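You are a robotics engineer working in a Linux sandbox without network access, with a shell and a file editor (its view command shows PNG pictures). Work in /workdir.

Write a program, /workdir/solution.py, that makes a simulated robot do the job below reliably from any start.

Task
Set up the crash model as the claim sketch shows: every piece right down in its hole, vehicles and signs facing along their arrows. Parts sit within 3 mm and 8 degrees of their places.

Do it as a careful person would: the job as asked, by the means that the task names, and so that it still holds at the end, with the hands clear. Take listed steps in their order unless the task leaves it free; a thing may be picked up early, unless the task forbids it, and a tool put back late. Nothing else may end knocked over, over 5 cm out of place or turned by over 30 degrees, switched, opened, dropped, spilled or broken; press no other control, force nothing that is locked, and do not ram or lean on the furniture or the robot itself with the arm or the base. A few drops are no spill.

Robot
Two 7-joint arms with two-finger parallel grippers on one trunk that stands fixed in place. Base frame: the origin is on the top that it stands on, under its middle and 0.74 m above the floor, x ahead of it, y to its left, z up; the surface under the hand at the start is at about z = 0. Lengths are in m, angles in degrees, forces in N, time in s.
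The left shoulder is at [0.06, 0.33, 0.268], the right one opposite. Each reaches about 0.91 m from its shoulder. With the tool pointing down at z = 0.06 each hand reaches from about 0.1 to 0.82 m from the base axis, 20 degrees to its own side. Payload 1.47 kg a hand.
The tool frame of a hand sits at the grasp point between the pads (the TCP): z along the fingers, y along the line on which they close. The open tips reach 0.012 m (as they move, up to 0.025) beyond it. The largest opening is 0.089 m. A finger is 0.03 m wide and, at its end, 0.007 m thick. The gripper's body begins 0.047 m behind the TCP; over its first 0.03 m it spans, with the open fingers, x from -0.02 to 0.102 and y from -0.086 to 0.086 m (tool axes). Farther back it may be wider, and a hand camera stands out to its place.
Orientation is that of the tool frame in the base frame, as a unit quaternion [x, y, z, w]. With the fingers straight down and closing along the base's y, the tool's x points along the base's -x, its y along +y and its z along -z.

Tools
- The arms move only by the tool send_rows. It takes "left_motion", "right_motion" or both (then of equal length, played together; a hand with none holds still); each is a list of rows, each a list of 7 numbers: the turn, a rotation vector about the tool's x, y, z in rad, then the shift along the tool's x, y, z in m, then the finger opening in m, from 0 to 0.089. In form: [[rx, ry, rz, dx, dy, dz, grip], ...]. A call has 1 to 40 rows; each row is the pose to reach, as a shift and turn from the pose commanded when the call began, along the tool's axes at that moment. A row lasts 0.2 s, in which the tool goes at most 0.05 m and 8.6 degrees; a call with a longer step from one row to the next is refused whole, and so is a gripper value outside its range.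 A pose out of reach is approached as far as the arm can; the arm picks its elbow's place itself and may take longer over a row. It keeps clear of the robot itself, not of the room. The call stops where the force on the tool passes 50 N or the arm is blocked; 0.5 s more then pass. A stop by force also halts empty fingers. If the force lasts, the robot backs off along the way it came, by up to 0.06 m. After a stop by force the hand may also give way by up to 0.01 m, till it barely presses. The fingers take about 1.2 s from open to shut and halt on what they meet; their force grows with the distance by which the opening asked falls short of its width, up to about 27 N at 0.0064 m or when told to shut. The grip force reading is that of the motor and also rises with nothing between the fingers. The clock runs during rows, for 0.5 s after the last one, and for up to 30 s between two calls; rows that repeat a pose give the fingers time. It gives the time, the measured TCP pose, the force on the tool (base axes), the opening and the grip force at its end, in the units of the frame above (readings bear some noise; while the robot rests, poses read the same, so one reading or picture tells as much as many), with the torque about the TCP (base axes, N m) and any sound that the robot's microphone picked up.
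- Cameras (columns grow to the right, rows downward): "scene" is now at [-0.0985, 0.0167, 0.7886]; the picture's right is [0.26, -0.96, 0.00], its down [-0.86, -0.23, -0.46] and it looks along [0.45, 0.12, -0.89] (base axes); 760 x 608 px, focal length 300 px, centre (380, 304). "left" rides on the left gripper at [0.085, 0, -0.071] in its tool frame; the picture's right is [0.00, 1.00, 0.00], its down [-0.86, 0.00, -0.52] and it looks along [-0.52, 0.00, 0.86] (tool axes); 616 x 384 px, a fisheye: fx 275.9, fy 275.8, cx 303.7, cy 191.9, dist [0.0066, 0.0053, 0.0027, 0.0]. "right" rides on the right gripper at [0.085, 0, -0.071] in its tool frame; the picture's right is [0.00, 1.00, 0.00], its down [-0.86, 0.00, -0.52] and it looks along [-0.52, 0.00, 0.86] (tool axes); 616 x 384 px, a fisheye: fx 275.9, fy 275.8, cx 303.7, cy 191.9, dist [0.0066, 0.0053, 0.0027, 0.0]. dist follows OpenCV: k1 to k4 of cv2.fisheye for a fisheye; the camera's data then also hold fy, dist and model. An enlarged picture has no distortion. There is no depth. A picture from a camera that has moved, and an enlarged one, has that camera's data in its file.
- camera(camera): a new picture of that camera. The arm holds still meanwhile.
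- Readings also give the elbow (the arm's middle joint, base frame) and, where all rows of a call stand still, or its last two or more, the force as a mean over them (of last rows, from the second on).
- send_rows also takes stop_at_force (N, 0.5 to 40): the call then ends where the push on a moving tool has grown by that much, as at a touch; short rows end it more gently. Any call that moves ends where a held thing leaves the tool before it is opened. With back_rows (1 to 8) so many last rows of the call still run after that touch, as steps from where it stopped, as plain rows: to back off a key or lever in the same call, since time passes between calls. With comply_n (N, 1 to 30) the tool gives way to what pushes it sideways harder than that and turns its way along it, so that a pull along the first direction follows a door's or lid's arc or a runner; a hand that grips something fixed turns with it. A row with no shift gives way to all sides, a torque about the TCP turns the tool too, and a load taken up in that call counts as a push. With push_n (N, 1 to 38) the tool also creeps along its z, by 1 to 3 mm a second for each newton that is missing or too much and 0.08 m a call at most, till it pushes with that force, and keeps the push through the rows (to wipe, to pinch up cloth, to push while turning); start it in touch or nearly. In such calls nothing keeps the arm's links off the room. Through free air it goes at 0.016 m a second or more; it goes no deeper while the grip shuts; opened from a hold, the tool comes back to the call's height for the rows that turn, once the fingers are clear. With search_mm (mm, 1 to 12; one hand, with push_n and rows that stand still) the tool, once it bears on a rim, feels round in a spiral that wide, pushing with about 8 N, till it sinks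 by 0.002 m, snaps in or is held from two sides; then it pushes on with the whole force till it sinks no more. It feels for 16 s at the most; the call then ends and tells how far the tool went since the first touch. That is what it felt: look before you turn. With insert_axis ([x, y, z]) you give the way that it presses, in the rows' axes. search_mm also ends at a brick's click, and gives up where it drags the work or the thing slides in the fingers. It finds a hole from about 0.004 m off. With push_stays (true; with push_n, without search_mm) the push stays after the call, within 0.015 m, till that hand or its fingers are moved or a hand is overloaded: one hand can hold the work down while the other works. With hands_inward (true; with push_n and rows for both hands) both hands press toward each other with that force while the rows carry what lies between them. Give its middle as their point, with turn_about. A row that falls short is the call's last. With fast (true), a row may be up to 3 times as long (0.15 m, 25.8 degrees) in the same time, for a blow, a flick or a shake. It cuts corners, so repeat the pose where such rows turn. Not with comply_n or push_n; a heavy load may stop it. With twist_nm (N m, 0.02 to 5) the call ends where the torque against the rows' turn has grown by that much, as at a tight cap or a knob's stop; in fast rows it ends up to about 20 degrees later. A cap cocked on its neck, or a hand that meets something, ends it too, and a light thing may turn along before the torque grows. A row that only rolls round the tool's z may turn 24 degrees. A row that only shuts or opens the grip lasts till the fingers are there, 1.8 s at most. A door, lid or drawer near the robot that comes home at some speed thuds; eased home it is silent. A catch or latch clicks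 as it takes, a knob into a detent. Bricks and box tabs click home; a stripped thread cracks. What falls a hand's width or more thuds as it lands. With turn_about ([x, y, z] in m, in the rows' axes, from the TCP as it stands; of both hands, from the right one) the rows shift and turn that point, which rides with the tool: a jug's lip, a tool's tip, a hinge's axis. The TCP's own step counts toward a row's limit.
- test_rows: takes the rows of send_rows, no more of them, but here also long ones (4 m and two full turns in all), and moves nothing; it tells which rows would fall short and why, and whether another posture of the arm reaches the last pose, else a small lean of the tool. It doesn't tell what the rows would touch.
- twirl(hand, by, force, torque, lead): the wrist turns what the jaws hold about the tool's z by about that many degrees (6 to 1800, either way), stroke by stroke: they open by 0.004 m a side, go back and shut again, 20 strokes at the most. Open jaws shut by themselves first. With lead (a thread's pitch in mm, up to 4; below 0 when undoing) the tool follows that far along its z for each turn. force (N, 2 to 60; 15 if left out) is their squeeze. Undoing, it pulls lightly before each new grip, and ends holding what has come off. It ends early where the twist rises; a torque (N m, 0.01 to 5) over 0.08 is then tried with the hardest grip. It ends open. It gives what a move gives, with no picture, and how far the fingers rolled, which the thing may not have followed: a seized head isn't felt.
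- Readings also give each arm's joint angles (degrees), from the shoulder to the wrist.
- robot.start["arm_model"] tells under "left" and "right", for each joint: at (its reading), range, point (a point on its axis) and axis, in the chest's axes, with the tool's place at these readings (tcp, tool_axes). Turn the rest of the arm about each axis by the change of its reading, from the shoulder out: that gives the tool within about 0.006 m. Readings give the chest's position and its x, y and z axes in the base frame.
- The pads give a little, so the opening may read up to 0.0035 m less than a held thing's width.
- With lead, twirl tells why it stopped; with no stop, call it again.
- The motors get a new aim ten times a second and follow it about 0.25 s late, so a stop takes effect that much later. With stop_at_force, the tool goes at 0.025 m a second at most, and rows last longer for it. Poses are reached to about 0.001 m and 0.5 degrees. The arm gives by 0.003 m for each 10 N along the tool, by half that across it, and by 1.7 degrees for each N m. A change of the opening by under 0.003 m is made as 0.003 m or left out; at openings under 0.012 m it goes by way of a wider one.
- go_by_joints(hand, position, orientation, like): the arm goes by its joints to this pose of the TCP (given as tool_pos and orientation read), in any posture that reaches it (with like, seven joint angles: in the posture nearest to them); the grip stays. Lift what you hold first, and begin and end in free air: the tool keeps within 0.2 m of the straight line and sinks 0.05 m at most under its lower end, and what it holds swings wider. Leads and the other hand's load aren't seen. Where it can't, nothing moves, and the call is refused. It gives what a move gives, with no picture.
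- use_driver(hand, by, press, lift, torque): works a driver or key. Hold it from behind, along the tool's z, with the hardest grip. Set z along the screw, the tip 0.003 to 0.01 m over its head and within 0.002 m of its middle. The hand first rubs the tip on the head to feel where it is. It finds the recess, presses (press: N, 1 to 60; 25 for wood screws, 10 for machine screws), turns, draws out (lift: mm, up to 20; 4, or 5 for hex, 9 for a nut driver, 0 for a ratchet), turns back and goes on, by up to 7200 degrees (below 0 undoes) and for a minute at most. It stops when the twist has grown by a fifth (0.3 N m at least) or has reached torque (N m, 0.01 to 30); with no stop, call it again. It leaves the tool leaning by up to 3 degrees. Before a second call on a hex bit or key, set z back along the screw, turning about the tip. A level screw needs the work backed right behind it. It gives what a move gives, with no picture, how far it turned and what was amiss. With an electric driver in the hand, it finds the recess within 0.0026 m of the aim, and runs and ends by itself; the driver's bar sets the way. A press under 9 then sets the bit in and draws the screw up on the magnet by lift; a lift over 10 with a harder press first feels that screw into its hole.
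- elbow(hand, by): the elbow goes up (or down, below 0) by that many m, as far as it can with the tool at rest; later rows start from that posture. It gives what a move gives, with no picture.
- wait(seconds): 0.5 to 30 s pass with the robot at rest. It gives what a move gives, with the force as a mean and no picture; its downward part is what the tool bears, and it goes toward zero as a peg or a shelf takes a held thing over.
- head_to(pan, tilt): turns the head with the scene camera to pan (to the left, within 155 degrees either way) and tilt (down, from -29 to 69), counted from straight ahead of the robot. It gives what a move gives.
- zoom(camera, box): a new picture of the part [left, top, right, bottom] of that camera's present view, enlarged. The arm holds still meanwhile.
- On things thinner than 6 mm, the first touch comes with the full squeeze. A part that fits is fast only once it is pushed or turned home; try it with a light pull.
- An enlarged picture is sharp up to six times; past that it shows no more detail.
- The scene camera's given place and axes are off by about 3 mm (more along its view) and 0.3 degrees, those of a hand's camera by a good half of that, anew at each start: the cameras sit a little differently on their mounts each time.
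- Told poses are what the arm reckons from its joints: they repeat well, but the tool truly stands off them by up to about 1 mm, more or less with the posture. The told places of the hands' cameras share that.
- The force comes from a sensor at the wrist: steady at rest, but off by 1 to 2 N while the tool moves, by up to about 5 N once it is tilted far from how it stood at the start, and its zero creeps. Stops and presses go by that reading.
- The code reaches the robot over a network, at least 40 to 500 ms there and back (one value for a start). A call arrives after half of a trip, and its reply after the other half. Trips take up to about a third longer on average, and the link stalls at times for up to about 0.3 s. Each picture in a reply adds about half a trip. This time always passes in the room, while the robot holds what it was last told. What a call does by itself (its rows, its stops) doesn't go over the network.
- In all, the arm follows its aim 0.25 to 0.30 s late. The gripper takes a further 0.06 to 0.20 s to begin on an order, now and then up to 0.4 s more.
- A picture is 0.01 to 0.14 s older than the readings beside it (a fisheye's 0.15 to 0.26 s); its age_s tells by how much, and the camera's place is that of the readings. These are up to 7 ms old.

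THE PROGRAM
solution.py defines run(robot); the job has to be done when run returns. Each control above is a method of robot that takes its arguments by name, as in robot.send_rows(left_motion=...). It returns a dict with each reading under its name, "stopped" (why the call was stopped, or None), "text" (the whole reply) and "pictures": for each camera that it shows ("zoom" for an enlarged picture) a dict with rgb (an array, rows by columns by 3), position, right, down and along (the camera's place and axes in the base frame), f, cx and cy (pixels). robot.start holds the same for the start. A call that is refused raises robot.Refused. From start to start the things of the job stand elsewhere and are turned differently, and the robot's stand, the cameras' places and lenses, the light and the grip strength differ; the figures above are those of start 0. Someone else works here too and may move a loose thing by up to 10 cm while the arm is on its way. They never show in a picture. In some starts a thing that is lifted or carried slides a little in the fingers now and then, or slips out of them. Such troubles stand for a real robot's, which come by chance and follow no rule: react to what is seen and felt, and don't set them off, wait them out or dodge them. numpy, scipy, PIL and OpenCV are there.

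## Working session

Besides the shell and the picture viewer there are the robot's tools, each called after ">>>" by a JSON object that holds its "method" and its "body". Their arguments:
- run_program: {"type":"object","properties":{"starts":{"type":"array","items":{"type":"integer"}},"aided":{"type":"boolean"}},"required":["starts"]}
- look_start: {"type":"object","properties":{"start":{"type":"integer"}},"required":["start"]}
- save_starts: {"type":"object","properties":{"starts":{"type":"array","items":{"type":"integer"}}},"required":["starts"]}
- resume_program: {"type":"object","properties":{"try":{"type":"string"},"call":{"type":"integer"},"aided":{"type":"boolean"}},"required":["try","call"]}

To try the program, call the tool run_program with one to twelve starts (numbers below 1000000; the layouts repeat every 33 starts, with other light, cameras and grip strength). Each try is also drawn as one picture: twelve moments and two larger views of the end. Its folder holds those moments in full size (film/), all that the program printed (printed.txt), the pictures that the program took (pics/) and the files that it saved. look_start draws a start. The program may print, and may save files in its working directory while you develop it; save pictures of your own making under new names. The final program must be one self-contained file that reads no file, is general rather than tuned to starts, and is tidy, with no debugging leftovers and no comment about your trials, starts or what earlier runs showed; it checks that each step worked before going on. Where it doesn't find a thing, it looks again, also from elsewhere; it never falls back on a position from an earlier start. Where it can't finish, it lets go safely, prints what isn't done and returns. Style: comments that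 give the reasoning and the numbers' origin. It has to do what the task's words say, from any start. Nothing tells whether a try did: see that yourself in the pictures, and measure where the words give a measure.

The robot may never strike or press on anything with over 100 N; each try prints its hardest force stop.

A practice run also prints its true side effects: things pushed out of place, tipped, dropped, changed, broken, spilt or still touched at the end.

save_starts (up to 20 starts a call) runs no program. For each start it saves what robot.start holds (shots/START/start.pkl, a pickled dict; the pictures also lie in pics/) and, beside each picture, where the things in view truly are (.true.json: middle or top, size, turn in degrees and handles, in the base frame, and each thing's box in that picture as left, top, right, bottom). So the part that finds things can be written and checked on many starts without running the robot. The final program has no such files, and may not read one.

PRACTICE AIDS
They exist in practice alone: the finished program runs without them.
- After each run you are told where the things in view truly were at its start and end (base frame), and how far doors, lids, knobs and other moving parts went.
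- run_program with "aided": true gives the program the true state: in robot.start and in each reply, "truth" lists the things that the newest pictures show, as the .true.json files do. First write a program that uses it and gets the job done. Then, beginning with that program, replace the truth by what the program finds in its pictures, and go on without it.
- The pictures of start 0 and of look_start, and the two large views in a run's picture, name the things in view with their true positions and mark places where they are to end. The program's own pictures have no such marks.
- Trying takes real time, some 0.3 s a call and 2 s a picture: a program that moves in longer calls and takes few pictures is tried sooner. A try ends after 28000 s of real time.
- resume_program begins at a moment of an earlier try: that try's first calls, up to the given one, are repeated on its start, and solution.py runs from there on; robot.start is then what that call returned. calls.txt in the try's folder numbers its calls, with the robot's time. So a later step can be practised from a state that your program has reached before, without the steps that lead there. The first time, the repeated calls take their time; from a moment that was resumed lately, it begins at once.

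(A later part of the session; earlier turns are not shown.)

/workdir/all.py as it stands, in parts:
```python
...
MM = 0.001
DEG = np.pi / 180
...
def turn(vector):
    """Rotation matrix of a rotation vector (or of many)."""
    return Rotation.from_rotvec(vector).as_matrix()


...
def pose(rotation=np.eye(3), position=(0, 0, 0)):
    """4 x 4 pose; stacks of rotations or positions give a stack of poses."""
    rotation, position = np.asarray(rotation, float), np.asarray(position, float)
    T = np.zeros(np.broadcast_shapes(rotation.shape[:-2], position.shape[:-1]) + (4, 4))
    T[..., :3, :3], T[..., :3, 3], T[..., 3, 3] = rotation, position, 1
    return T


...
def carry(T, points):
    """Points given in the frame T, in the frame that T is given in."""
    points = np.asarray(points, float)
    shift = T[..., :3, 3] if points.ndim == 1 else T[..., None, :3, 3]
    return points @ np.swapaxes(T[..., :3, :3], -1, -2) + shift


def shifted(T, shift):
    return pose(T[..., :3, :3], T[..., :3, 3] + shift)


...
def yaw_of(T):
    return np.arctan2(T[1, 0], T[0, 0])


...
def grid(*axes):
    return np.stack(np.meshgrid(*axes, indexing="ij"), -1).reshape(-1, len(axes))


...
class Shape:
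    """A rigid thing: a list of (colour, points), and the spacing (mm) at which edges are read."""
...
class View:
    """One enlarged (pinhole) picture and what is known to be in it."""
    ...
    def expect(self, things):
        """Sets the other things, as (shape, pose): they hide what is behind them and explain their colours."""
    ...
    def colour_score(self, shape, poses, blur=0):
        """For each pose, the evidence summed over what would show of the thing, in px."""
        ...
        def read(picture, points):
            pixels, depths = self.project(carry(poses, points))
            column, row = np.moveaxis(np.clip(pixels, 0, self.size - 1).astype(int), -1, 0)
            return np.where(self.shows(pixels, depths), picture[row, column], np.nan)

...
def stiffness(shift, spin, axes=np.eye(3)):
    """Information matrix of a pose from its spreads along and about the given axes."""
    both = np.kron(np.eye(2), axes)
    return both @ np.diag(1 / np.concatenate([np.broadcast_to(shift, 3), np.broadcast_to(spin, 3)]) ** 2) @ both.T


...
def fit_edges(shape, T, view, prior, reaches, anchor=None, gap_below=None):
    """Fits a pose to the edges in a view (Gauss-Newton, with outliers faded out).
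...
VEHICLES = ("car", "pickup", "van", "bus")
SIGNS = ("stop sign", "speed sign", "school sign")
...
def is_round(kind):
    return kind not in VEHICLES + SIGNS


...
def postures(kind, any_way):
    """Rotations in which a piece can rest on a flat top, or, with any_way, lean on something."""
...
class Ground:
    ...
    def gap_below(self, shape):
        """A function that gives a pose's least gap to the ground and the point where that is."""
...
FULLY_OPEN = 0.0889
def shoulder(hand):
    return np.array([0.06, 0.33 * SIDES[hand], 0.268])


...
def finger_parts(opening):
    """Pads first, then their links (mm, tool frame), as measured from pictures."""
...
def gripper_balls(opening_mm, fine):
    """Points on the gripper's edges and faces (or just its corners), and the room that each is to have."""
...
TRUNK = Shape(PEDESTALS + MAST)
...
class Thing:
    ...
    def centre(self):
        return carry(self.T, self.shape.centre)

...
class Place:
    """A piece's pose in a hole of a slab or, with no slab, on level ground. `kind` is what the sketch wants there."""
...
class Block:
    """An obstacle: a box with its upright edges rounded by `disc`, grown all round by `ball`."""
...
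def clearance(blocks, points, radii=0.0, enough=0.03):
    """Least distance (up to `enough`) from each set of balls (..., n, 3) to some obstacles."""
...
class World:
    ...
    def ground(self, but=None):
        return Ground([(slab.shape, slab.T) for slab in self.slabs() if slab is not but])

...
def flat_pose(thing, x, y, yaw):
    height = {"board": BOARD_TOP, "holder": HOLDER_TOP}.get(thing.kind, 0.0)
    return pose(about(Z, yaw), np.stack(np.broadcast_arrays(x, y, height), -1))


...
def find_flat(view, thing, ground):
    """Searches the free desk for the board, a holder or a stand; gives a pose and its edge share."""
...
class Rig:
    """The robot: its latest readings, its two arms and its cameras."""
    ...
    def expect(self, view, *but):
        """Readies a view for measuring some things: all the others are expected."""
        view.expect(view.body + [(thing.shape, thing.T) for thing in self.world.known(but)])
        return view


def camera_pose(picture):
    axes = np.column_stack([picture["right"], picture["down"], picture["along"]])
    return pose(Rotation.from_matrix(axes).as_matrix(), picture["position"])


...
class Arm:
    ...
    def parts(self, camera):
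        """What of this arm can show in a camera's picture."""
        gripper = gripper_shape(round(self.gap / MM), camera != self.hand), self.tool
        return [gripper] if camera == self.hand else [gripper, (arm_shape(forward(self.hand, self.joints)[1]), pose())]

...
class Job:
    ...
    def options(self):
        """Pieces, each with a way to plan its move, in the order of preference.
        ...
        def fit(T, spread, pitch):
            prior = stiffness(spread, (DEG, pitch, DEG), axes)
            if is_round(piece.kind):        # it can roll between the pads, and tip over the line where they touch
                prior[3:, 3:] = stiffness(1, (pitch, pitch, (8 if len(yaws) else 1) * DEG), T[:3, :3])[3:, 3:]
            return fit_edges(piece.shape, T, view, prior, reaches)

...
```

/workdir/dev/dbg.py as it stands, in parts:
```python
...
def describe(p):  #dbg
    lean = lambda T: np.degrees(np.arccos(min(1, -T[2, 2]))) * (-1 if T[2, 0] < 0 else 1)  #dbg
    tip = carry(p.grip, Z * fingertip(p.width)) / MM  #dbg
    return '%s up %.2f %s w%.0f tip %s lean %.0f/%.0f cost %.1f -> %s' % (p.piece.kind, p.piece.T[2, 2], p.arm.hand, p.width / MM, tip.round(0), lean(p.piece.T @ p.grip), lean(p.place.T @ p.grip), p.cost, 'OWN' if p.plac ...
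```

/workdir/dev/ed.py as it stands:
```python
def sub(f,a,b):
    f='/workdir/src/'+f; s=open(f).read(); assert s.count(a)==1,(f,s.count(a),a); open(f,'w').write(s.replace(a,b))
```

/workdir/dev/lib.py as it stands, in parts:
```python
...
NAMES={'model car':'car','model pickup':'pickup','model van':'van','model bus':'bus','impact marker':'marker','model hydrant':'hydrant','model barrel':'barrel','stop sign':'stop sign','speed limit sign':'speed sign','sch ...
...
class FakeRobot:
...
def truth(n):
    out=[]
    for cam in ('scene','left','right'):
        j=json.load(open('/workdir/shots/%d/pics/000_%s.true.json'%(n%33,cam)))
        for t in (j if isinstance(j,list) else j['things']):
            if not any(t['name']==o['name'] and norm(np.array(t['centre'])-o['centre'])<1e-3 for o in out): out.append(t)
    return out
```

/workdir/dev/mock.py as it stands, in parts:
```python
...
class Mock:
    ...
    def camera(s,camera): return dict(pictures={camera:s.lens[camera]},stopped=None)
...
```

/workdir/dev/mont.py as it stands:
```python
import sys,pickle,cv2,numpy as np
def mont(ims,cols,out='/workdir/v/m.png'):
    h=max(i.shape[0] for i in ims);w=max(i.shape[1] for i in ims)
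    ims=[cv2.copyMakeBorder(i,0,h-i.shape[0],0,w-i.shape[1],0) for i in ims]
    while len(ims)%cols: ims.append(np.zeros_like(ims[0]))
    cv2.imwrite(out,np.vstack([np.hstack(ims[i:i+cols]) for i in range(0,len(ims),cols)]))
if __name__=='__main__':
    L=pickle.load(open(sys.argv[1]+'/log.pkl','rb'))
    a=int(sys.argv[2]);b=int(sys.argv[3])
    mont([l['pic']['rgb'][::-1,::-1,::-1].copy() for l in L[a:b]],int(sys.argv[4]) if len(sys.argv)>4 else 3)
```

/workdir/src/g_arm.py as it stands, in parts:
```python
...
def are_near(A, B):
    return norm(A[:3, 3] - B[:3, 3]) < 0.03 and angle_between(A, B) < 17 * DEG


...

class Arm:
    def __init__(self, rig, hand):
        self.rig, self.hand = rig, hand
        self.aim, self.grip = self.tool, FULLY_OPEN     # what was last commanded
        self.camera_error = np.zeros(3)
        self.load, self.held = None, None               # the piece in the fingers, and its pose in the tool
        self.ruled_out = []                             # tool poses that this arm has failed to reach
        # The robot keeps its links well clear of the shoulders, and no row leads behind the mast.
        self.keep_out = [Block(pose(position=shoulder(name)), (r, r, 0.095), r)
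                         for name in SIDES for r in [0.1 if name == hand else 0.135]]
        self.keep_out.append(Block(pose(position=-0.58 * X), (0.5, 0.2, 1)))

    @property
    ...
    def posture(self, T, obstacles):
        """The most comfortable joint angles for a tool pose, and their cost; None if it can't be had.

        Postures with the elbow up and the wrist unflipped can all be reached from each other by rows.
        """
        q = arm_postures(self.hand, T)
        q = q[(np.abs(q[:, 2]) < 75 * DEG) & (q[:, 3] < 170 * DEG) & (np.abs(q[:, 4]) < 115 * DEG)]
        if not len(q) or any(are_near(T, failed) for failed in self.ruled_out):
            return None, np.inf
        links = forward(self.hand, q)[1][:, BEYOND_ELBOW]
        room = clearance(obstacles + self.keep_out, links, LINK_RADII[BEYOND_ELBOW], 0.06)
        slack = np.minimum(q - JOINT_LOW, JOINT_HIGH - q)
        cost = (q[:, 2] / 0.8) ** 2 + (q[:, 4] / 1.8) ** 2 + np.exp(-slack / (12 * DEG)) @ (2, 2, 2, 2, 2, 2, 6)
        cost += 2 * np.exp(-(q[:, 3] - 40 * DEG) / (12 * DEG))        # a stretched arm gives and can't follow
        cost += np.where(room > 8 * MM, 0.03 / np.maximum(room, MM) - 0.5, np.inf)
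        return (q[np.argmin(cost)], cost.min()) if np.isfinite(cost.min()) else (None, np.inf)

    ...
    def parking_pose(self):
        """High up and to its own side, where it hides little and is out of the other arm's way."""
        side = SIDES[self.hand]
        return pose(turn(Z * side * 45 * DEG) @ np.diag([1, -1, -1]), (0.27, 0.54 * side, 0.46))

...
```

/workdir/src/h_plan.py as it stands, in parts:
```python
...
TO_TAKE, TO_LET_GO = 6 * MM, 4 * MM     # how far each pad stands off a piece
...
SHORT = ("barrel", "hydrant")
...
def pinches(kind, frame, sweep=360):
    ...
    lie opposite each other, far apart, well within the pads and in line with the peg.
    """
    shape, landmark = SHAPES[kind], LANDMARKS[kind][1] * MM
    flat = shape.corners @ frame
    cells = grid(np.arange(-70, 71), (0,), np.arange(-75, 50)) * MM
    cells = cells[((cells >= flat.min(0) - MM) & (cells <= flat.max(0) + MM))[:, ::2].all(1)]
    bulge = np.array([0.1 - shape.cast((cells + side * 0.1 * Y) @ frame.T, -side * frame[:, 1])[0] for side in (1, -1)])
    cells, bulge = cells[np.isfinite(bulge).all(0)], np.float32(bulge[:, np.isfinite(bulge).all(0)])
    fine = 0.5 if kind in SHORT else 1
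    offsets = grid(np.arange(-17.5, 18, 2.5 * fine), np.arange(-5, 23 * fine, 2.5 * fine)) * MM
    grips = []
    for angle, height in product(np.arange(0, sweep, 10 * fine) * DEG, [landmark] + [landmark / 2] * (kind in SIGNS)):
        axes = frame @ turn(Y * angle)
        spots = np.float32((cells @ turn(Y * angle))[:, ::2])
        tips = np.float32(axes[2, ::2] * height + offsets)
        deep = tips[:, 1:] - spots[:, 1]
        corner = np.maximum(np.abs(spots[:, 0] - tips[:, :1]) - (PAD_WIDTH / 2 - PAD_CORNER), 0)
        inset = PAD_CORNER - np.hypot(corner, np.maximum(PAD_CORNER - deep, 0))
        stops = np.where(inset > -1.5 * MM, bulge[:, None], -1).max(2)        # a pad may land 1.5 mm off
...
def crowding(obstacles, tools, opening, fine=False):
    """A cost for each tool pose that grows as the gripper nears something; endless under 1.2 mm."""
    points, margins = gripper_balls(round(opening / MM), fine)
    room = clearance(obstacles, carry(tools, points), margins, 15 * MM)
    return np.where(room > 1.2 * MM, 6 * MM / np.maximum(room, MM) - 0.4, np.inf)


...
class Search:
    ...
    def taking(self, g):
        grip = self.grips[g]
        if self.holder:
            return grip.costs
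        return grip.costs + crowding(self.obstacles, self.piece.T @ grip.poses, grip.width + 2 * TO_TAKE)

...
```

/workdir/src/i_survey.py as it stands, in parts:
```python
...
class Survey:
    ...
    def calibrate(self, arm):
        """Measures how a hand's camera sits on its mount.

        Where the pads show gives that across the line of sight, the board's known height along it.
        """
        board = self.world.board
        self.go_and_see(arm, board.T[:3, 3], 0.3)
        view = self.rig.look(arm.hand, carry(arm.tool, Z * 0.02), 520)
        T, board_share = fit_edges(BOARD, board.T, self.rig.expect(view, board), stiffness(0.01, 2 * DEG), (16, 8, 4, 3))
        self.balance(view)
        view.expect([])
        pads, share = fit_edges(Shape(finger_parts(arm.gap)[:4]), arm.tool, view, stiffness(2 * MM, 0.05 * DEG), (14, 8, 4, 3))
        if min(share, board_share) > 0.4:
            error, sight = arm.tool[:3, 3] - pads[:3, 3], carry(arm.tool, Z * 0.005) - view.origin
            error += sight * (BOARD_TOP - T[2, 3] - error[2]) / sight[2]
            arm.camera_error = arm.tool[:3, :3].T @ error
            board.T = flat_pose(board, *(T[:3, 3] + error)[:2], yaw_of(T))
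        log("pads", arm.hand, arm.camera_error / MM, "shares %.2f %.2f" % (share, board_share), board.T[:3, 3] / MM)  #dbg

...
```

```bash
cd /workdir; cat src/d_find.py; cat dev/mock.py; cat dev/t27.py; python -c "
import json; j=json.load(open('shots/25/pics/000_scene.true.json')); print(j[:3] if isinstance(j,list) else j['things'][:3])"
```

```text
# ---------------------------------------------------------------- finding pieces

VEHICLES = ("car", "pickup", "van", "bus")
SIGNS = ("stop sign", "speed sign", "school sign")
# What gives each kind away: colours, the height (mm) of that part's middle, and its radius (mm).
LANDMARKS = {
    "car": (["red"], 12, 14), "pickup": (["blue"], 13, 14), "van": (["white"], 16, 15), "bus": (["yellow"], 18, 16),
    "marker": (["pink"], 45, 6), "hydrant": (["red"], 12, 7), "barrel": (["orange"], 14, 7),
    "stop sign": (["red", "grey"], 52, 8), "speed sign": (["white", "grey"], 52, 8),
    "school sign": (["yellow", "grey"], 52, 8), "tree": (["green"], 40, 14), "lamp": (["cream", "black"], 62, 5),
}
QUARTER_TURNS = pose(turn(np.arange(4)[:, None] * 90 * DEG * Z))
HALF_TURN = QUARTER_TURNS[2]


def is_round(kind):
    return kind not in VEHICLES + SIGNS


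def spread_out(directions, apart):
    kept = []
    for direction in directions:
        if all(direction @ other < np.cos(apart) for other in kept):
            kept.append(direction)
    return kept


@lru_cache(None)
def postures(kind, any_way):
    """Rotations in which a piece can rest on a flat top, or, with any_way, lean on something."""
    shape = SHAPES[kind]
    volumes = np.array([solid.hull.volume for solid in shape.solids])
    mass_centre = volumes @ np.array([solid.corners.mean(0) for solid in shape.solids]) / volumes.sum()
    planes = ConvexHull(shape.corners).equations
    heights = -(planes[:, :3] @ mass_centre + planes[:, 3])
    feet = mass_centre + heights[:, None] * planes[:, :3]
    stable = (feet @ planes[:, :3].T + planes[:, 3]).max(1) < 0.2 * MM        # the weight falls within that face
    downs = [-Z, *planes[stable, :3][np.argsort(heights[stable])], *(sphere(50) if any_way else [])]
    if is_round(kind):        # rolling about its axis hardly changes its looks
        downs = [np.array([np.hypot(d[0], d[1]), 0, d[2]]) for d in downs]
    rotations = []
    for down in spread_out(downs, 12 * DEG):
        upright = Rotation.align_vectors([-Z], [down])[0].as_matrix()
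        yaws = [0] if is_round(kind) and abs(down[2]) > 0.99 else np.arange(0, 360, 20 if any_way else 15)
        rotations += [turn(Z * yaw * DEG) @ upright for yaw in yaws]
    return np.array(rotations)


class Ground:
    """The desk with the slabs (board and holders) on it."""

    def __init__(self, slabs):
        self.slabs = [(inverse(T), shape.corners.max(0)[:2], T[2, 3]) for shape, T in slabs]

    def height(self, points, inset=1.5 * MM):
        height = np.zeros(points.shape[:-1])
        for back, half, top in self.slabs:
            height[(np.abs(carry(back, points)[..., :2]) < half - inset).all(-1)] = top
        return height

    def seated(self, T):
        """Whether a piece stands with its peg sunk into a slab."""
        top = self.height(T[None, :3, 3])[0]
        return top > 0 and T[2, 2] > 0.97 and T[2, 3] < top + PEG_LENGTH / 2

    def gap_below(self, shape):
        """A function that gives a pose's least gap to the ground and the point where that is."""
        skin = np.vstack([shape.corners, shape.edges[0][::8, :3]])

        def gap(T):
            points = T[None, :3, 3] if self.seated(T) else carry(T, skin)
            gaps = points[:, 2] - self.height(points)
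            return gaps.min(), points[np.argmin(gaps)]
        return gap


def peaks(view, kind, allowed, count):
    """Pixels where the kind's landmark colours gather; `allowed` tells which places to search."""
    colours, height, radius = LANDMARKS[kind]
    found = []
    rays = view.rays((grid(*map(range, view.depth.shape))[:, ::-1] + 0.5) * view.CELL - 0.5)
    mask = np.zeros(len(rays), bool)
    for z in (10 * MM, height * MM + BOARD_TOP):
        depths = (z - view.origin[2]) / np.minimum(rays[:, 2], -1e-3)
        mask |= allowed(view.origin + rays * depths[:, None]) & (depths < view.depth.ravel() + 0.02)
    if not mask.any():
        return found
    size = radius * MM * view.f / np.median(depths[mask]) / view.CELL
    for colour in colours:
        evidence = cv2.resize(np.maximum(view.evidence(COLOUR_INDEX[colour]), -0.3), view.depth.shape[::-1],
                              interpolation=cv2.INTER_AREA)
        blob = cv2.GaussianBlur(evidence, (0, 0), 0.6 * size) - 0.7 * cv2.GaussianBlur(evidence, (0, 0), 2 * size)
        tops = (blob == cv2.dilate(blob, np.ones((2 * int(size) + 3,) * 2))) & mask.reshape(blob.shape) & (blob > 0.12)
        order = np.argsort(-blob[tops])[:count]
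        found += list((np.argwhere(tops)[order, ::-1] + 0.5) * view.CELL)
    return found


def guesses(view, kind, ground, pixel, any_way, keep):
    """The likeliest poses of a piece whose landmark shows near that pixel, with their colour scores."""
    shape, (_, height, radius) = SHAPES[kind], LANDMARKS[kind]
    R, landmark, ray = postures(kind, any_way), Z * height * MM, view.rays(pixel)
    sunk = R[:, 2, 2] > 0.999
    rest = -(R[:, 2] @ shape.corners.T).min(1)
    R = np.concatenate([R, R, R[sunk]])
    z = np.concatenate([rest, rest + HOLDER_TOP, np.full(sunk.sum(), HOLDER_TOP + MM)])
    on_slab = np.arange(len(R)) >= len(rest)
    marks = view.origin + ray * ((z + (R @ landmark)[:, 2] - view.origin[2]) / ray[2])[:, None]
    poses = pose(R, marks - R @ landmark)
    poses = poses[~on_slab | (ground.height(carry(poses, shape.centre), -10 * MM) > 0)]
    reach = radius * MM * (0.9 if kind in VEHICLES else 0.6)
    px = view.f / norm(marks[0] - view.origin)
    poses = np.concatenate([shifted(poses, step) for step in grid((-reach, 0, reach), (-reach, 0, reach), (0,))])
    scores = view.colour_score(shape, poses, round(0.3 * reach * px, 0))
    best = []
    while len(best) < keep and scores.max() > 0:
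        T = poses[np.argmax(scores)]
        scores[(angle_between(poses, T) < 35 * DEG) & (np.abs(poses[:, 2, 3] - T[2, 3]) < 8 * MM)] = 0
        score = partial(view.colour_score, shape, blur=round(MM * px, 0))
        best.append(climb(score, shape, T, [0.4 * reach, 0.4 * reach, MM], [4 * DEG, 4 * DEG, 8 * DEG]))
    return best


def settle(view, kind, ground, T):
    """Measures a resting piece from a guess: its pose, and the share of its outline seen."""
    shape = SHAPES[kind]
    return fit_edges(shape, T, view, stiffness(8 * MM, 12 * DEG), view.reaches(T[:3, 3], 3.5, 2, 1, 0.7),
                     gap_below=ground.gap_below(shape))
"""Kinematic stand-in for the robot: mock.py WORLD_RUN [fault rate] [seed]. Logs to v/mock/log.txt"""
import sys,os,glob,pickle,time,shutil
run_name=sys.argv[1]; RATE=float(sys.argv[2]) if len(sys.argv)>2 else 0; SEED=int(sys.argv[3]) if len(sys.argv)>3 else 0
d='/workdir/runs/mock_%s_%d'%(run_name,SEED); shutil.rmtree(d,ignore_errors=True); os.makedirs(d); os.chdir(d)
exec(compile(open('/workdir/solution.py').read(),'/workdir/solution.py','exec'))
rnd=np.random.default_rng(SEED)
W=pickle.load(open('/workdir/runs/%s/world.pkl'%run_name,'rb'))
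START=pickle.load(open('/workdir/shots/0/start.pkl','rb'))
TW=World()
for t,(k,T) in zip([TW.board,*TW.holders,TW.sketch,TW.leaflet,*TW.pieces],W['things']): t.T=T
def read_sketch(view,T,board): return [Place(board,T,k) for h,T,k in W['places']]
PAL=np.array(list(COLOURS.values()),float)
def drop(p):
    g=TW.ground()
    for slab in TW.slabs():
        for H in slab.T@holes_of(slab):
            off=inverse(H)@p.T
            if norm(off[:2,3])<2.5*MM and -3*MM<off[2,3]<7*MM and off[2,2]>0.98:
                p.T=H@QUARTER_TURNS[int(np.round(yaw_of(off)/(np.pi/2)))%4]; return
    Rs=postures(p.kind,False); R=p.T[:3,:3]
    if is_round(p.kind): R=R@turn(Z*np.arctan2(-R[2,1],-R[2,0])) if abs(R[2,2])<0.99 else R
    best=Rs[np.argmax(Rs[:,2]@R[2])]; R=R@Rotation.align_vectors([R[2]],[best[2]])[0].as_matrix()
    c=p.centre; p.T=pose(R,c-R@p.shape.centre); p.T[2,3]+=0.1
    p.T=shifted(p.T,-Z*g.gap_below(p.shape)(p.T)[0])
def scatter(p,r):
    for _ in range(200):
        old=p.T; p.T=shifted(old,np.append(rnd.normal(0,r,2),0)); drop(p)
        if TW.on_desk(carry(p.T,p.shape.corners)).all() and np.ptp(TW.ground().height(carry(p.T,p.shape.corners),-3*MM))==0 and all(norm(o.centre-p.centre)>o.shape.radius+p.shape.radius for o in TW.pieces if o is not p): return
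        p.T=old; r*=1.02
for p in TW.pieces: drop(p)
class Mock:
    class Refused(Exception): pass
    def __init__(s):
        s.t=0; s.pan=15; s.q={h:np.radians(START[h+'_joint angles']) for h in SIDES}; s.T={h:forward(h,s.q[h])[0] for h in SIDES}
        s.gap={h:FULLY_OPEN for h in SIDES}; s.load={h:None for h in SIDES}
        s.start=s.reply(); s.start['pictures']=START['pictures']; s.lens=dict(START['pictures'])
    def reply(s,stopped=None):
        r=dict(time_s=s.t,stopped=stopped,text='',pictures={})
        for h in SIDES: r.update({h+'_tool_pos':s.T[h][:3,3].round(4),h+'_orientation':Rotation.from_matrix(s.T[h][:3,:3]).as_quat().round(3),h+'_joint angles':np.degrees(s.q[h]),h+'_finger_gap':s.gap[h],h+'_contact_force':[0,0,0]})
        inv={v:k for k,v in _NAMES.items()}
        r['truth']=[dict(name=inv[p.kind],centre=p.centre,yaw=yaw_of(p.T)/DEG+90*(p.kind in SIGNS),tilt=np.degrees(np.arccos(min(1,p.T[2,2])))) for p in TW.pieces]
        return r
    def ik(s,h,T,q):
        Q=arm_postures(h,T)
        if not len(Q): return None
        c=((Q-q)**2).sum(1)+0.15*(Q[:,2]**2+0.2*Q[:,4]**2); k=np.argmin(c); return Q[k]
    def poses(s,kw):
        h='left' if 'left_motion' in kw else 'right'; rows=np.array(kw[h+'_motion']); assert 1<=len(rows)<=40 and np.isfinite(rows).all()
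        return h,s.T[h]@pose(turn(rows[:,:3]),rows[:,3:6]),rows[:,6]
    def test_rows(s,**kw):
        h,P,_=s.poses(kw); bad=any(s.ik(h,T,s.q[h]) is None for T in P) or rnd.random()<RATE/2
        return dict(stopped=None,text='would fall short' if bad else 'every row is in reach',pictures={})
    def put(s,h,T):
        s.T[h]=T
        if s.load[h]: s.load[h][0].T=T@s.load[h][1]
    def send_rows(s,**kw):
        h,P,G=s.poses(kw); prev=s.T[h]
        for T in P:
            if norm((T-prev)[:3,3])>0.0501 or angle_between(T,prev)>8.61*DEG: raise s.Refused('step too long')
            prev=T
        s.t+=0.7+0.2*len(P); stopped=None
        if 'push_n' in kw:
            p=s.load[h][0]; slab=TW.slab_under(p.T[:3,3]); H=min(slab.T@holes_of(slab),key=lambda H:norm((H-p.T)[:3,3])); off=(H-p.T)[:3,3]
            s.put(h,shifted(s.T[h],off if norm(off[:2])<1.5*MM else Z*(off[2]+PEG_LENGTH)))
            r=s.reply(); s.T[h]=shifted(s.T[h],-Z*kw['push_n']*GIVE); return r
        for T,g in zip(P,G):
            q=s.ik(h,T,s.q[h])
            if q is None: stopped='blocked'; break
            s.q[h]=q; s.put(h,T)
            if s.load[h] and len(P)>5 and 'stop_at_force' not in kw and rnd.random()<RATE/len(P):
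                p=s.load[h][0]
                if rnd.random()<0.5:
                    log('FAULT drop',p.kind); s.load[h]=None; p.T=pose(Rotation.random(random_state=rnd).as_matrix(),p.T[:3,3]); scatter(p,0.03); stopped='left the tool'; s.gap[h]=0; break
                d=rnd.uniform(-1,1,3)*(5*MM,5*MM,10*DEG); log('FAULT slide',p.kind,d[:2]/MM,d[2]/DEG); s.load[h]=(p,pose(turn(Y*d[2]),(d[0],0,d[1]))@s.load[h][1])
            if s.load[h] and g>s.gap[h]+MM: p=s.load[h][0]; s.load[h]=None; drop(p)
            if not s.load[h]:
                pad=grid(np.arange(-14,15,1.),(0,),fingertip(0.02)/MM-np.arange(1,36,1.))*MM
                for p in TW.pieces:
                    if g<s.gap[h] and norm(p.centre-T[:3,3])<0.08:
                        L=inverse(p.T)@T; e=[s.gap[h]/2-p.shape.cast(carry(L,pad+k*Y*s.gap[h]/2),-k*L[:3,1])[0].min() for k in (1,-1)]
                        if np.isfinite(e).all() and sum(e)>g and sum(e)<s.gap[h]-1e-4: s.load[h]=(p,shifted(inverse(L),-Y*(e[0]-e[1])/2)); g=sum(e); break
                s.gap[h]=g
        if not s.load[h] and len(P)>8 and rnd.random()<RATE/3:
            p=min(TW.pieces,key=lambda p:norm(p.centre-s.T[h][:3,3]))
            if rnd.random()<0.25:
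                slab=rnd.choice(TW.slabs()); TW.shift(slab,shifted(slab.T,X*rnd.uniform(-0.04,0.04))); log('FAULT moved',slab.kind)
            elif not TW.ground().seated(p.T): scatter(p,0.04); log('FAULT moved',p.kind)
        return s.reply(stopped)
    def wait(s,seconds): s.t+=seconds; return s.reply()
    def go_by_joints(s,hand,position,orientation,like): s.q[hand]=np.radians(like); s.put(hand,pose(Rotation.from_quat(orientation).as_matrix(),position)); return s.reply()
    def head_to(s,pan,tilt):
        L=dict(s.lens['scene']); R=turn(Z*(pan-s.pan)*DEG); s.pan=pan
        for k in ('right','down','along'): L[k]=R@L[k]
        s.lens['scene']=L; return s.reply()
    def camera(s,camera): return dict(pictures={camera:s.lens[camera]},stopped=None)
    def zoom(s,camera,box):
        L=s.lens[camera]; C=camera_pose(L) if camera=='scene' else s.T[camera]@CAMERA
        m=(np.array(box[:2])+box[2:])/2; size=(760,608) if camera=='scene' else (616,616); f=L['f']*size[0]/(box[2]-box[0]); o=(m-(L['cx'],L['cy']))/L['f']
        if camera=='scene': c=np.array(size)/2-o*f
        else: C=C@pose(turn(np.array([-o[1],o[0],0]))); c=np.array(size)/2
        pic=dict(rgb=np.zeros((size[1],size[0],3),np.uint8),position=C[:3,3],right=C[:3,0],down=C[:3,1],along=C[:3,2],f=f,cx=c[0],cy=c[1])
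        v=View(pic,C,np.ones(3)); v.CELL=1
        depth=np.full(size[::-1],9.,np.float32); rgb=np.zeros((size[1],size[0],3))+COLOURS['desk']
        items=[(TRUNK,pose())]+[(t.shape,t.T) for t in TW.known()]+[(gripper_shape(round(s.gap[h]/MM),h!=camera),s.T[h]) for h in SIDES]
        items+=[(arm_shape(forward(h,s.q[h])[1]),pose()) for h in SIDES if h!=camera]
        for sh,T in items:
            dd,col=v.draw(sh,T); k=dd<depth; depth[k]=dd[k]; rgb[k]=PAL[col[k]]*0.9
            if any(sh is SHAPES[n] for n in SIGNS):
                ij=np.argwhere(k); P=carry(inverse(T),v.origin+v.rays(ij[:,::-1])*dd[k][:,None])
                ink=(P[:,0]>2.5*MM)&(np.abs(P[:,1])<6*MM)&(np.abs(P[:,2]-0.052)<3*MM)&(np.sin(P[:,1]*2000)>0); rgb[tuple(ij[ink].T)]=200 if sh is SHAPES['stop sign'] else 30
        pic['rgb']=np.clip(cv2.GaussianBlur(rgb,(0,0),0.7)+rnd.normal(0,1.5,rgb.shape),0,255).astype(np.uint8)
        return dict(pictures={'zoom':pic},stopped=None)
t0=time.time(); m=Mock(); run(m)
ok=sum(any(k==p.kind and norm((TW.board.T@T-p.T)[:3,3])<MM and (is_round(k) or angle_between(TW.board.T@T,p.T)<0.1) for h,T,k in W['places']) for p in TW.pieces)
print('truly placed',ok,'robot s',round(m.t),'real s',round(time.time()-t0))
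import resource; print('peak MB',resource.getrusage(0).ru_maxrss/1e3)
exec(open("/workdir/dev/plib.py").read())
for a in sys.argv[1:]:
    run,n,i=a.split(':'); rig,v=at(run,int(n)); w=rig.world; piece=w.pieces[int(i)]; piece.measured=True; pl=Planner(rig); print(a)
    for k in range(4):
        t=time.time(); p=pl.home(piece,True)
        if not p: print('none'); break
        print(desc(p),(p.place.T[:3,3]/MM).round(),p.place.T[:3,2].round(2),'%.1fs'%(time.time()-t)); piece.T=p.place.T
        if p.place.kind: break
[{'name': 'model pickup', 'centre': [0.43, -0.442, 0.018], 'size': [0.074, 0.028, 0.036], 'yaw': -97.0, 'tilt': 0, 'foot_top_z': [0.0, 0.036], 'box': [505, 232, 532, 245]}, {'name': 'model car', 'centre': [0.255, 0.305, 0.025], 'size': [0.068, 0.028, 0.032], 'yaw': -90.0, 'tilt': 0, 'foot_top_z': [0.009, 0.041], 'box': [250, 291, 277, 304]}, {'name': 'model bus', 'centre': [0.161, 0.205, 0.022], 'size': [0.088, 0.028, 0.043], 'yaw': -97.0, 'tilt': 16, 'foot_top_z': [-0.011, 0.054], 'box': [278, 322, 315, 336]}]
```

```bash
cd /workdir; cat > dev/mkworlds.py <<'E'
exec(open('/workdir/dev/lib.py').read())
W0=pickle.load(open('runs/012_start1/world.pkl','rb'))
for n in range(33):
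    st=pickle.load(open('shots/%d/start.pkl'%n,'rb')); w=World(); rig=Rig(FakeRobot(st),w); pic=st['pictures']['scene']
    v=View(pic,camera_pose(pic),np.ones(3)); v.name='scene'; v.body=[(TRUNK,pose())]+[p for a in rig.arms.values() for p in a.parts('scene')]
    sh=[]
    for th in [w.board,w.sketch,w.leaflet,*w.holders]:
        T,s=find_flat(rig.expect(v,th),th,w.ground(th)); th.T=flat_pose(th,*T[:2,3],yaw_of(T)); sh.append(round(s,2))
    yb=w.board.T[1,3]; g=w.ground()
    if sh[2]<0.5: w.leaflet.T=flat_pose(w.leaflet,w.sketch.T[0,3],2*yb-w.sketch.T[1,3],-np.pi/2)
    note=[]
    for t in truth(n):
        if t['name'] not in NAMES: continue
        k=NAMES[t['name']]; p=next((p for p in w.pieces if p.kind==k and p.T is None),None)
        if p is None: continue
        yaw=(t['yaw']-90*(k in SIGNS))*DEG; c=np.array(t['centre']); cand=[]
        for any_way in (False,True):
            for R in postures(k,any_way):
                if abs(np.degrees(np.arccos(np.clip(R[2,2],-1,1)))-t['tilt'])<(4 if not any_way else 12):
                    R2=R if is_round(k) and t['tilt']>30 else turn(Z*(yaw-np.arctan2(R[1,0],R[0,0])))@R
                    cand.append(pose(R2,c-R2@p.shape.centre))
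            if cand: break
        if any_way: note.append((k,t['tilt']))
        cand=np.array(cand); sc=rig.expect(v).colour_score(p.shape,cand,1)-1e3*np.array([abs(g.gap_below(p.shape)(T)[0]) for T in cand])
        p.T=cand[np.argmax(sc)]; gap=g.gap_below(p.shape)(p.T)[0]
        if abs(gap)<0.004: p.T=shifted(p.T,-Z*gap)
        else: note.append((k,'gap',round(gap*1000)))
    for p in w.pieces:
        if p.T is None:
            note.append('missing '+p.kind); p.T=w.board.T@next(T for h,T,k in W0['places'] if k==p.kind)
    os.makedirs('runs/w_%d'%n,exist_ok=True)
    pickle.dump(dict(things=[(t.kind,t.T) for t in [w.board,*w.holders,w.sketch,w.leaflet,*w.pieces]],places=W0['places']),open('runs/w_%d/world.pkl'%n,'wb'))
    print(n,sh,w.board.T[:2,3].round(2),[h.T[:2,3].round(2).tolist() for h in w.holders],note,flush=True)
E
python dev/mkworlds.py
```

```text
0 [np.float64(0.86), np.float64(0.82), np.float64(0.9), np.float64(0.92), np.float64(0.89)] [0.35 0.12] [[0.34, -0.19], [0.31, 0.42]] ['missing hydrant']
1 [np.float64(0.85), np.float64(0.81), np.float64(0.31), np.float64(0.89), np.float64(0.87)] [0.34 0.11] [[0.34, -0.19], [0.33, 0.43]] [('car', 'gap', -6)]
2 [np.float64(0.81), np.float64(0.81), np.float64(0.9), np.float64(0.9), np.float64(0.81)] [0.3  0.02] [[0.31, -0.28], [0.28, 0.31]] [('tree', 90)]
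3 [np.float64(0.87), np.float64(0.83), np.float64(0.56), np.float64(0.8), np.float64(0.76)] [0.35 0.02] [[0.34, -0.29], [0.34, 0.34]] [('bus', 23)]
4 [np.float64(0.87), np.float64(0.8), np.float64(0.73), np.float64(0.87), np.float64(0.68)] [0.3  0.07] [[0.28, -0.25], [0.3, 0.37]] []
5 [np.float64(0.84), np.float64(0.79), np.float64(0.87), np.float64(0.94), np.float64(0.81)] [0.34 0.22] [[0.36, -0.07], [0.34, 0.53]] []
6 [np.float64(0.9), np.float64(0.28), np.float64(0.91), np.float64(0.9), np.float64(0.81)] [0.35 0.12] [[0.34, -0.2], [0.32, 0.41]] []
7 [np.float64(0.88), np.float64(0.8), np.float64(0.62), np.float64(0.9), np.float64(0.87)] [0.35 0.07] [[0.34, -0.25], [0.34, 0.38]] []
8 [np.float64(0.85), np.float64(0.83), np.float64(0.85), np.float64(0.89), np.float64(0.86)] [0.35 0.12] [[0.33, -0.19], [0.34, 0.43]] []
9 [np.float64(0.87), np.float64(0.79), np.float64(0.77), np.float64(0.81), np.float64(0.8)] [0.35 0.02] [[0.34, -0.3], [0.35, 0.33]] []
10 [np.float64(0.88), np.float64(0.82), np.float64(0.27), np.float64(0.89), np.float64(0.78)] [0.35 0.12] [[0.34, -0.18], [0.32, 0.43]] [('tree', 76)]
11 [np.float64(0.91), np.float64(0.82), np.float64(0.34), np.float64(0.92), np.float64(0.4)] [0.35 0.22] [[0.39, -0.09], [0.51, 0.51]] [('car', 'gap', -9), ('stop sign', 'gap', 9), ('speed sign', 'gap', 9)]
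12 [np.float64(0.8), np.float64(0.7), np.float64(0.72), np.float64(0.75), np.float64(0.78)] [0.34 0.02] [[0.32, -0.28], [0.3, 0.34]] [('tree', 135), 'missing bus']
13 [np.float64(0.84), np.float64(0.82), np.float64(0.95), np.float64(0.95), np.float64(0.7)] [0.35 0.12] [[0.35, -0.18], [0.3, 0.46]] [('car', 'gap', -20)]
14 [np.float64(0.87), np.float64(0.81), np.float64(0.85), np.float64(0.85), np.float64(0.77)] [0.35 0.02] [[0.34, -0.3], [0.34, 0.33]] []
15 [np.float64(0.87), np.float64(0.8), np.float64(0.96), np.float64(0.85), np.float64(0.82)] [ 0.35 -0.03] [[0.34, -0.34], [0.34, 0.28]] []
16 [np.float64(0.88), np.float64(0.83), np.float64(0.51), np.float64(0.9), np.float64(0.7)] [0.35 0.12] [[0.34, -0.19], [0.34, 0.44]] [('bus', 'gap', -17)]
17 [np.float64(0.83), np.float64(0.8), np.float64(0.97), np.float64(0.69), np.float64(0.48)] [ 0.34 -0.18] [[0.37, 0.17], [0.39, -0.44]] [('barrel', 'gap', -9)]
18 [np.float64(0.85), np.float64(0.8), np.float64(0.75), np.float64(0.86), np.float64(0.39)] [0.3  0.17] [[0.29, -0.14], [0.36, 0.44]] [('speed sign', 'gap', 9), 'missing tree']
19 [np.float64(0.86), np.float64(0.78), np.float64(0.28), np.float64(0.89), np.float64(0.87)] [0.35 0.12] [[0.34, -0.2], [0.34, 0.43]] []
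20 [np.float64(0.85), np.float64(0.86), np.float64(0.92), np.float64(0.91), np.float64(0.86)] [0.35 0.07] [[0.35, -0.24], [0.34, 0.39]] []
21 [np.float64(0.9), np.float64(0.84), np.float64(0.45), np.float64(0.84), np.float64(0.8)] [0.36 0.07] [[0.35, -0.25], [0.36, 0.37]] []
22 [np.float64(0.86), np.float64(0.84), np.float64(0.6), np.float64(0.72), np.float64(0.81)] [ 0.34 -0.08] [[0.33, 0.23], [0.33, -0.4]] []
23 [np.float64(0.88), np.float64(0.83), np.float64(0.9), np.float64(0.86), np.float64(0.89)] [0.34 0.12] [[0.33, -0.19], [0.33, 0.42]] []
24 [np.float64(0.83), np.float64(0.43), np.float64(0.31), np.float64(0.8), np.float64(0.92)] [ 0.35 -0.08] [[0.36, -0.4], [0.34, 0.24]] []
25 [np.float64(0.8), np.float64(0.76), np.float64(0.74), np.float64(0.75), np.float64(0.81)] [0.35 0.02] [[0.33, -0.28], [0.34, 0.34]] [('tree', 75)]
26 [np.float64(0.86), np.float64(0.81), np.float64(0.85), np.float64(0.91), np.float64(0.92)] [0.35 0.12] [[0.33, -0.23], [0.35, 0.44]] []
27 [np.float64(0.83), np.float64(0.81), np.float64(0.47), np.float64(0.75), np.float64(0.6)] [0.35 0.02] [[0.33, -0.29], [0.33, 0.32]] [('tree', 76)]
28 [np.float64(0.85), np.float64(0.78), np.float64(0.87), np.float64(0.92), np.float64(0.75)] [0.35 0.08] [[0.34, -0.24], [0.35, 0.38]] [('tree', 75)]
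29 [np.float64(0.9), np.float64(0.84), np.float64(0.64), np.float64(0.77), np.float64(0.81)] [0.35 0.02] [[0.34, -0.29], [0.35, 0.33]] [('tree', 76)]
30 [np.float64(0.83), np.float64(0.83), np.float64(0.9), np.float64(0.82), np.float64(0.78)] [0.35 0.02] [[0.34, -0.3], [0.34, 0.33]] []
31 [np.float64(0.82), np.float64(0.79), np.float64(0.87), np.float64(0.78), np.float64(0.62)] [ 0.3  -0.03] [[0.29, 0.29], [0.29, -0.32]] []
32 [np.float64(0.8), np.float64(0.85), np.float64(0.85), np.float64(0.84), np.float64(0.52)] [0.35 0.12] [[0.32, -0.18], [0.34, 0.43]] []
```

```bash
cd /workdir; cp -r src src_bak4; python - <<'E'
exec(open('dev/ed.py').read())
sub('i_survey.py','''        pads, share = fit_edges(Shape(finger_parts(arm.gap)[:4]), arm.tool, view, stiffness(2 * MM, 0.05 * DEG), (14, 8, 4, 3))
        if min(share, board_share) > 0.4:''','''        fingers, prior = Shape(finger_parts(arm.gap)[:4]), stiffness(3 * MM, 0.05 * DEG)
        starts = shifted(arm.tool, grid((-3, 0, 3), (-6, -3, 0, 3, 6), (-3, 0, 3)) * MM @ view.camera[:3, :3].T)
        pads, share = max((fit_edges(fingers, start, view, prior, (12, 8, 4, 3), arm.tool) for start in starts), key=lambda fit: fit[1])
        if min(share, board_share) > 0.55:''')
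sub('g_arm.py','''        # The robot keeps its links well clear of the shoulders, and no row leads behind the mast.
        self.keep_out = [Block(pose(position=shoulder(name)), (r, r, 0.095), r)
                         for name in SIDES for r in [0.1 if name == hand else 0.135]]
        self.keep_out.append(Block(pose(position=-0.58 * X), (0.5, 0.2, 1)))
''','''        # The robot keeps its links well clear of the shoulders and the other upper arm, and no row leads behind the mast.
        self.keep_out = [Block(pose(position=shoulder(hand)), (0.1, 0.1, 0.095), 0.1),
                         Block(pose(position=shoulder(hand) * (1, -1, 1) + 0.1 * Z), (0.135, 0.135, 0.195), 0.135),
                         Block(pose(position=-0.58 * X), (0.5, 0.2, 1))]
''')
sub('g_arm.py','''class Arm:
''','''# As test_rows tells, the robot keeps the gripper out of these zones round the pedestals, and reckons it wide open.
PEDESTAL_ZONES = [Block(pose(position=(0.062, shoulder(hand)[1], 0)), (0.084, 0.073, 0.17), 0.073) for hand in SIDES]


def off_limits(tools):
    points, margins = gripper_balls(round(FULLY_OPEN / MM), False)
    return clearance(PEDESTAL_ZONES, carry(tools, points), -margins, 0.01) < 0


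class Arm:
''')
sub('g_arm.py','''        if not len(q) or any(are_near(T, failed) for failed in self.ruled_out):''','''        if not len(q) or off_limits(T) or any(are_near(T, failed) for failed in self.ruled_out):''')
sub('g_arm.py','''        """High up and to its own side, where it hides little and is out of the other arm's way."""
        side = SIDES[self.hand]
        return pose(turn(Z * side * 45 * DEG) @ np.diag([1, -1, -1]), (0.27, 0.54 * side, 0.46))''','''        """High up and to its own side with the upper arm upright, where it hides little and is out of the other arm's way."""
        side = SIDES[self.hand]
        return pose(turn(Z * side * 35 * DEG) @ np.diag([1, -1, -1]), (0.4, 0.55 * side, 0.46))''')
sub('h_plan.py','''        return grip.costs + crowding(self.obstacles, self.piece.T @ grip.poses, grip.width + 2 * TO_TAKE)''','''        tools = self.piece.T @ grip.poses
        return np.where(off_limits(tools), np.inf, grip.costs + crowding(self.obstacles, tools, grip.width + 2 * TO_TAKE))''')
sub('h_plan.py','''    fine = 0.5 if kind in SHORT else 1
    offsets = grid(np.arange(-17.5, 18, 2.5 * fine), np.arange(-5, 23 * fine, 2.5 * fine)) * MM
''','''    fine, aside = 0.5 if kind in SHORT else 1, 37.5 if kind in VEHICLES else 17.5
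    offsets = grid(np.arange(-aside, aside + 0.5, 2.5 * fine), np.arange(-5, 23 * fine, 2.5 * fine)) * MM
''')
E
cat > dev/simplan.py <<'E'
exec(open('/workdir/dev/lib.py').read())
exec([l for l in open('/workdir/dev/dbg.py').read().split('def describe')][1].join(['def describe','']))
def log(*a): pass
def build(name):
    W=pickle.load(open('/workdir/runs/%s/world.pkl'%name,'rb')); st=dict(pickle.load(open('/workdir/shots/0/start.pkl','rb')))
    job=Job(FakeRobot(st)); w=job.world
    for t,(k,T) in zip([w.board,*w.holders,w.sketch,w.leaflet,*w.pieces],W['things']): t.T=T; t.measured=True
    w.middle=w.board.T[1,3]; w.places=[Place(w.board,T,k) for h,T,k in W['places']]
    for h,a in job.rig.arms.items():
        P=a.parking_pose; job.rig.state.update({h+'_tool_pos':P[:3,3],h+'_orientation':Rotation.from_matrix(P[:3,:3]).as_quat(),h+'_joint angles':np.degrees(a.parking_posture)}); a.aim=P
    return job
def sim(name,verbose=False):
    job=build(name); w=job.world; t=time.time(); out=[]; n=0
    while True:
        for piece,choose in job.options():
            p=choose(piece)
            if p: break
            out.append('[no %s]'%piece.kind) if '[no %s]'%piece.kind not in out else None
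        else: break
        n+=1; near=np.hypot(piece.centre[0]-0.07,abs(piece.centre[1])-0.33)
        if verbose or p.cost>12 or near<0.112: out.append('(%.0f) '%(near*1000)+describe(p)+';')
        piece.T=p.place.T; piece.moves+=1; piece.place=p.place.drawn if p.place.kind else None
    print(name,n,'moves','LEFT %s'%[(p.kind,(p.centre*1000).round()) for p in w.pieces if not p.place] if any(not p.place for p in w.pieces) else 'ok','%.0fs'%(time.time()-t),*out,flush=True)
if __name__=='__main__':
    for a in sys.argv[1:]: sim('w_'+a)
E
python -c "
exec(open('dev/simplan.py').read().split('if __name__')[0]); j=build('w_4'); print([np.degrees(a.parking_posture).round() for a in j.rig.arms.values()])"
(python dev/simplan.py 4 8 12 23 24 25 > /tmp/a.txt 2>&1 &  python dev/simplan.py 26 28 30 32 3 9 > /tmp/b.txt 2>&1; wait); cat /tmp/a.txt /tmp/b.txt
```

```text
[array([-25.,  -9.,  -6.,  88.,  -1., 101.,   3.]), array([-25.,  -9.,  -6.,  88.,  -1., 101.,   3.])]
w_4 15 moves LEFT [('car', array([167., 309.,  17.]))] 70s [no car]
w_8 15 moves ok 15s (94) car up 1.00 right w68 tip [ 0.  0. 12.] lean -40/-40 cost 11.1 -> OWN;
w_12 17 moves ok 20s (82) barrel up 1.00 left w15 tip [10.  4. 13.] lean -40/-40 cost 5.5 -> OWN; (462) tree up -0.82 right w32 tip [-6.  3. 48.] lean 25/-48 cost 12.3 -> flat [-1.  0.  0.];
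w_23 16 moves ok 37s (98) car up 1.00 left w68 tip [ 0. -4. 12.] lean 50/50 cost 14.7 -> OWN;
w_24 20 moves ok 50s (382) pickup up -0.12 right w74 tip [ 0.  1. 15.] lean -37/60 cost 13.5 -> OWN; (103) barrel up 1.00 left w15 tip [-10.  -5.  13.] lean -35/-35 cost 4.8 -> OWN;
w_25 14 moves LEFT [('tree', array([  17., -245.,   15.]))] 14s [no tree]
w_26 17 moves ok 82s (108) bus up 0.96 right w26 tip [-4.  0. 20.] lean 43/60 cost 12.7 -> hole; (95) barrel up 1.00 right w15 tip [-9. -7. 13.] lean -35/-35 cost 4.9 -> OWN; (238) school sign up -0.07 left w5 tip [-5.  0. 17.] lean -44/50 cost 16.0 -> OWN;
w_28 15 moves LEFT [('barrel', array([298., 272.,   9.]))] 61s (103) car up 1.00 left w68 tip [ 0. 18. 14.] lean 50/50 cost 13.4 -> OWN; [no barrel]
w_30 23 moves ok 299s (90) car up 1.00 right w68 tip [ 0. -1. 15.] lean 60/60 cost 14.8 -> hole; (111) pickup up 1.00 left w74 tip [ 0. -6.  8.] lean -30/-30 cost 8.5 -> OWN; (396) van up -0.10 right w27 tip [-8. 13. 16.] lean 40/-50 cost 13.8 -> flat [1. 0. 0.]; [no bus]
w_32 16 moves ok 14s
w_3 16 moves LEFT [('barrel', array([187., 328.,   9.]))] 34s (94) car up 1.00 right w68 tip [ 0.  1. 15.] lean 60/60 cost 12.8 -> hole; (108) pickup up 1.00 left w24 tip [-12.   0.  23.] lean -30/-30 cost 4.3 -> OWN; (199) van up -0.10 right w72 tip [ 0. -1. 18.] lean -36/60 cost 14.3 -> OWN; [no barrel]
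w_9 16 moves ok 12s (110) van up -0.10 left w72 tip [ 0. -0. 20.] lean 44/44 cost 9.1 -> flat [ 0.  -1.  -0.1]; (414) van up -0.10 right w72 tip [ 0. -2. 11.] lean 56/-40 cost 12.3 -> OWN;
```

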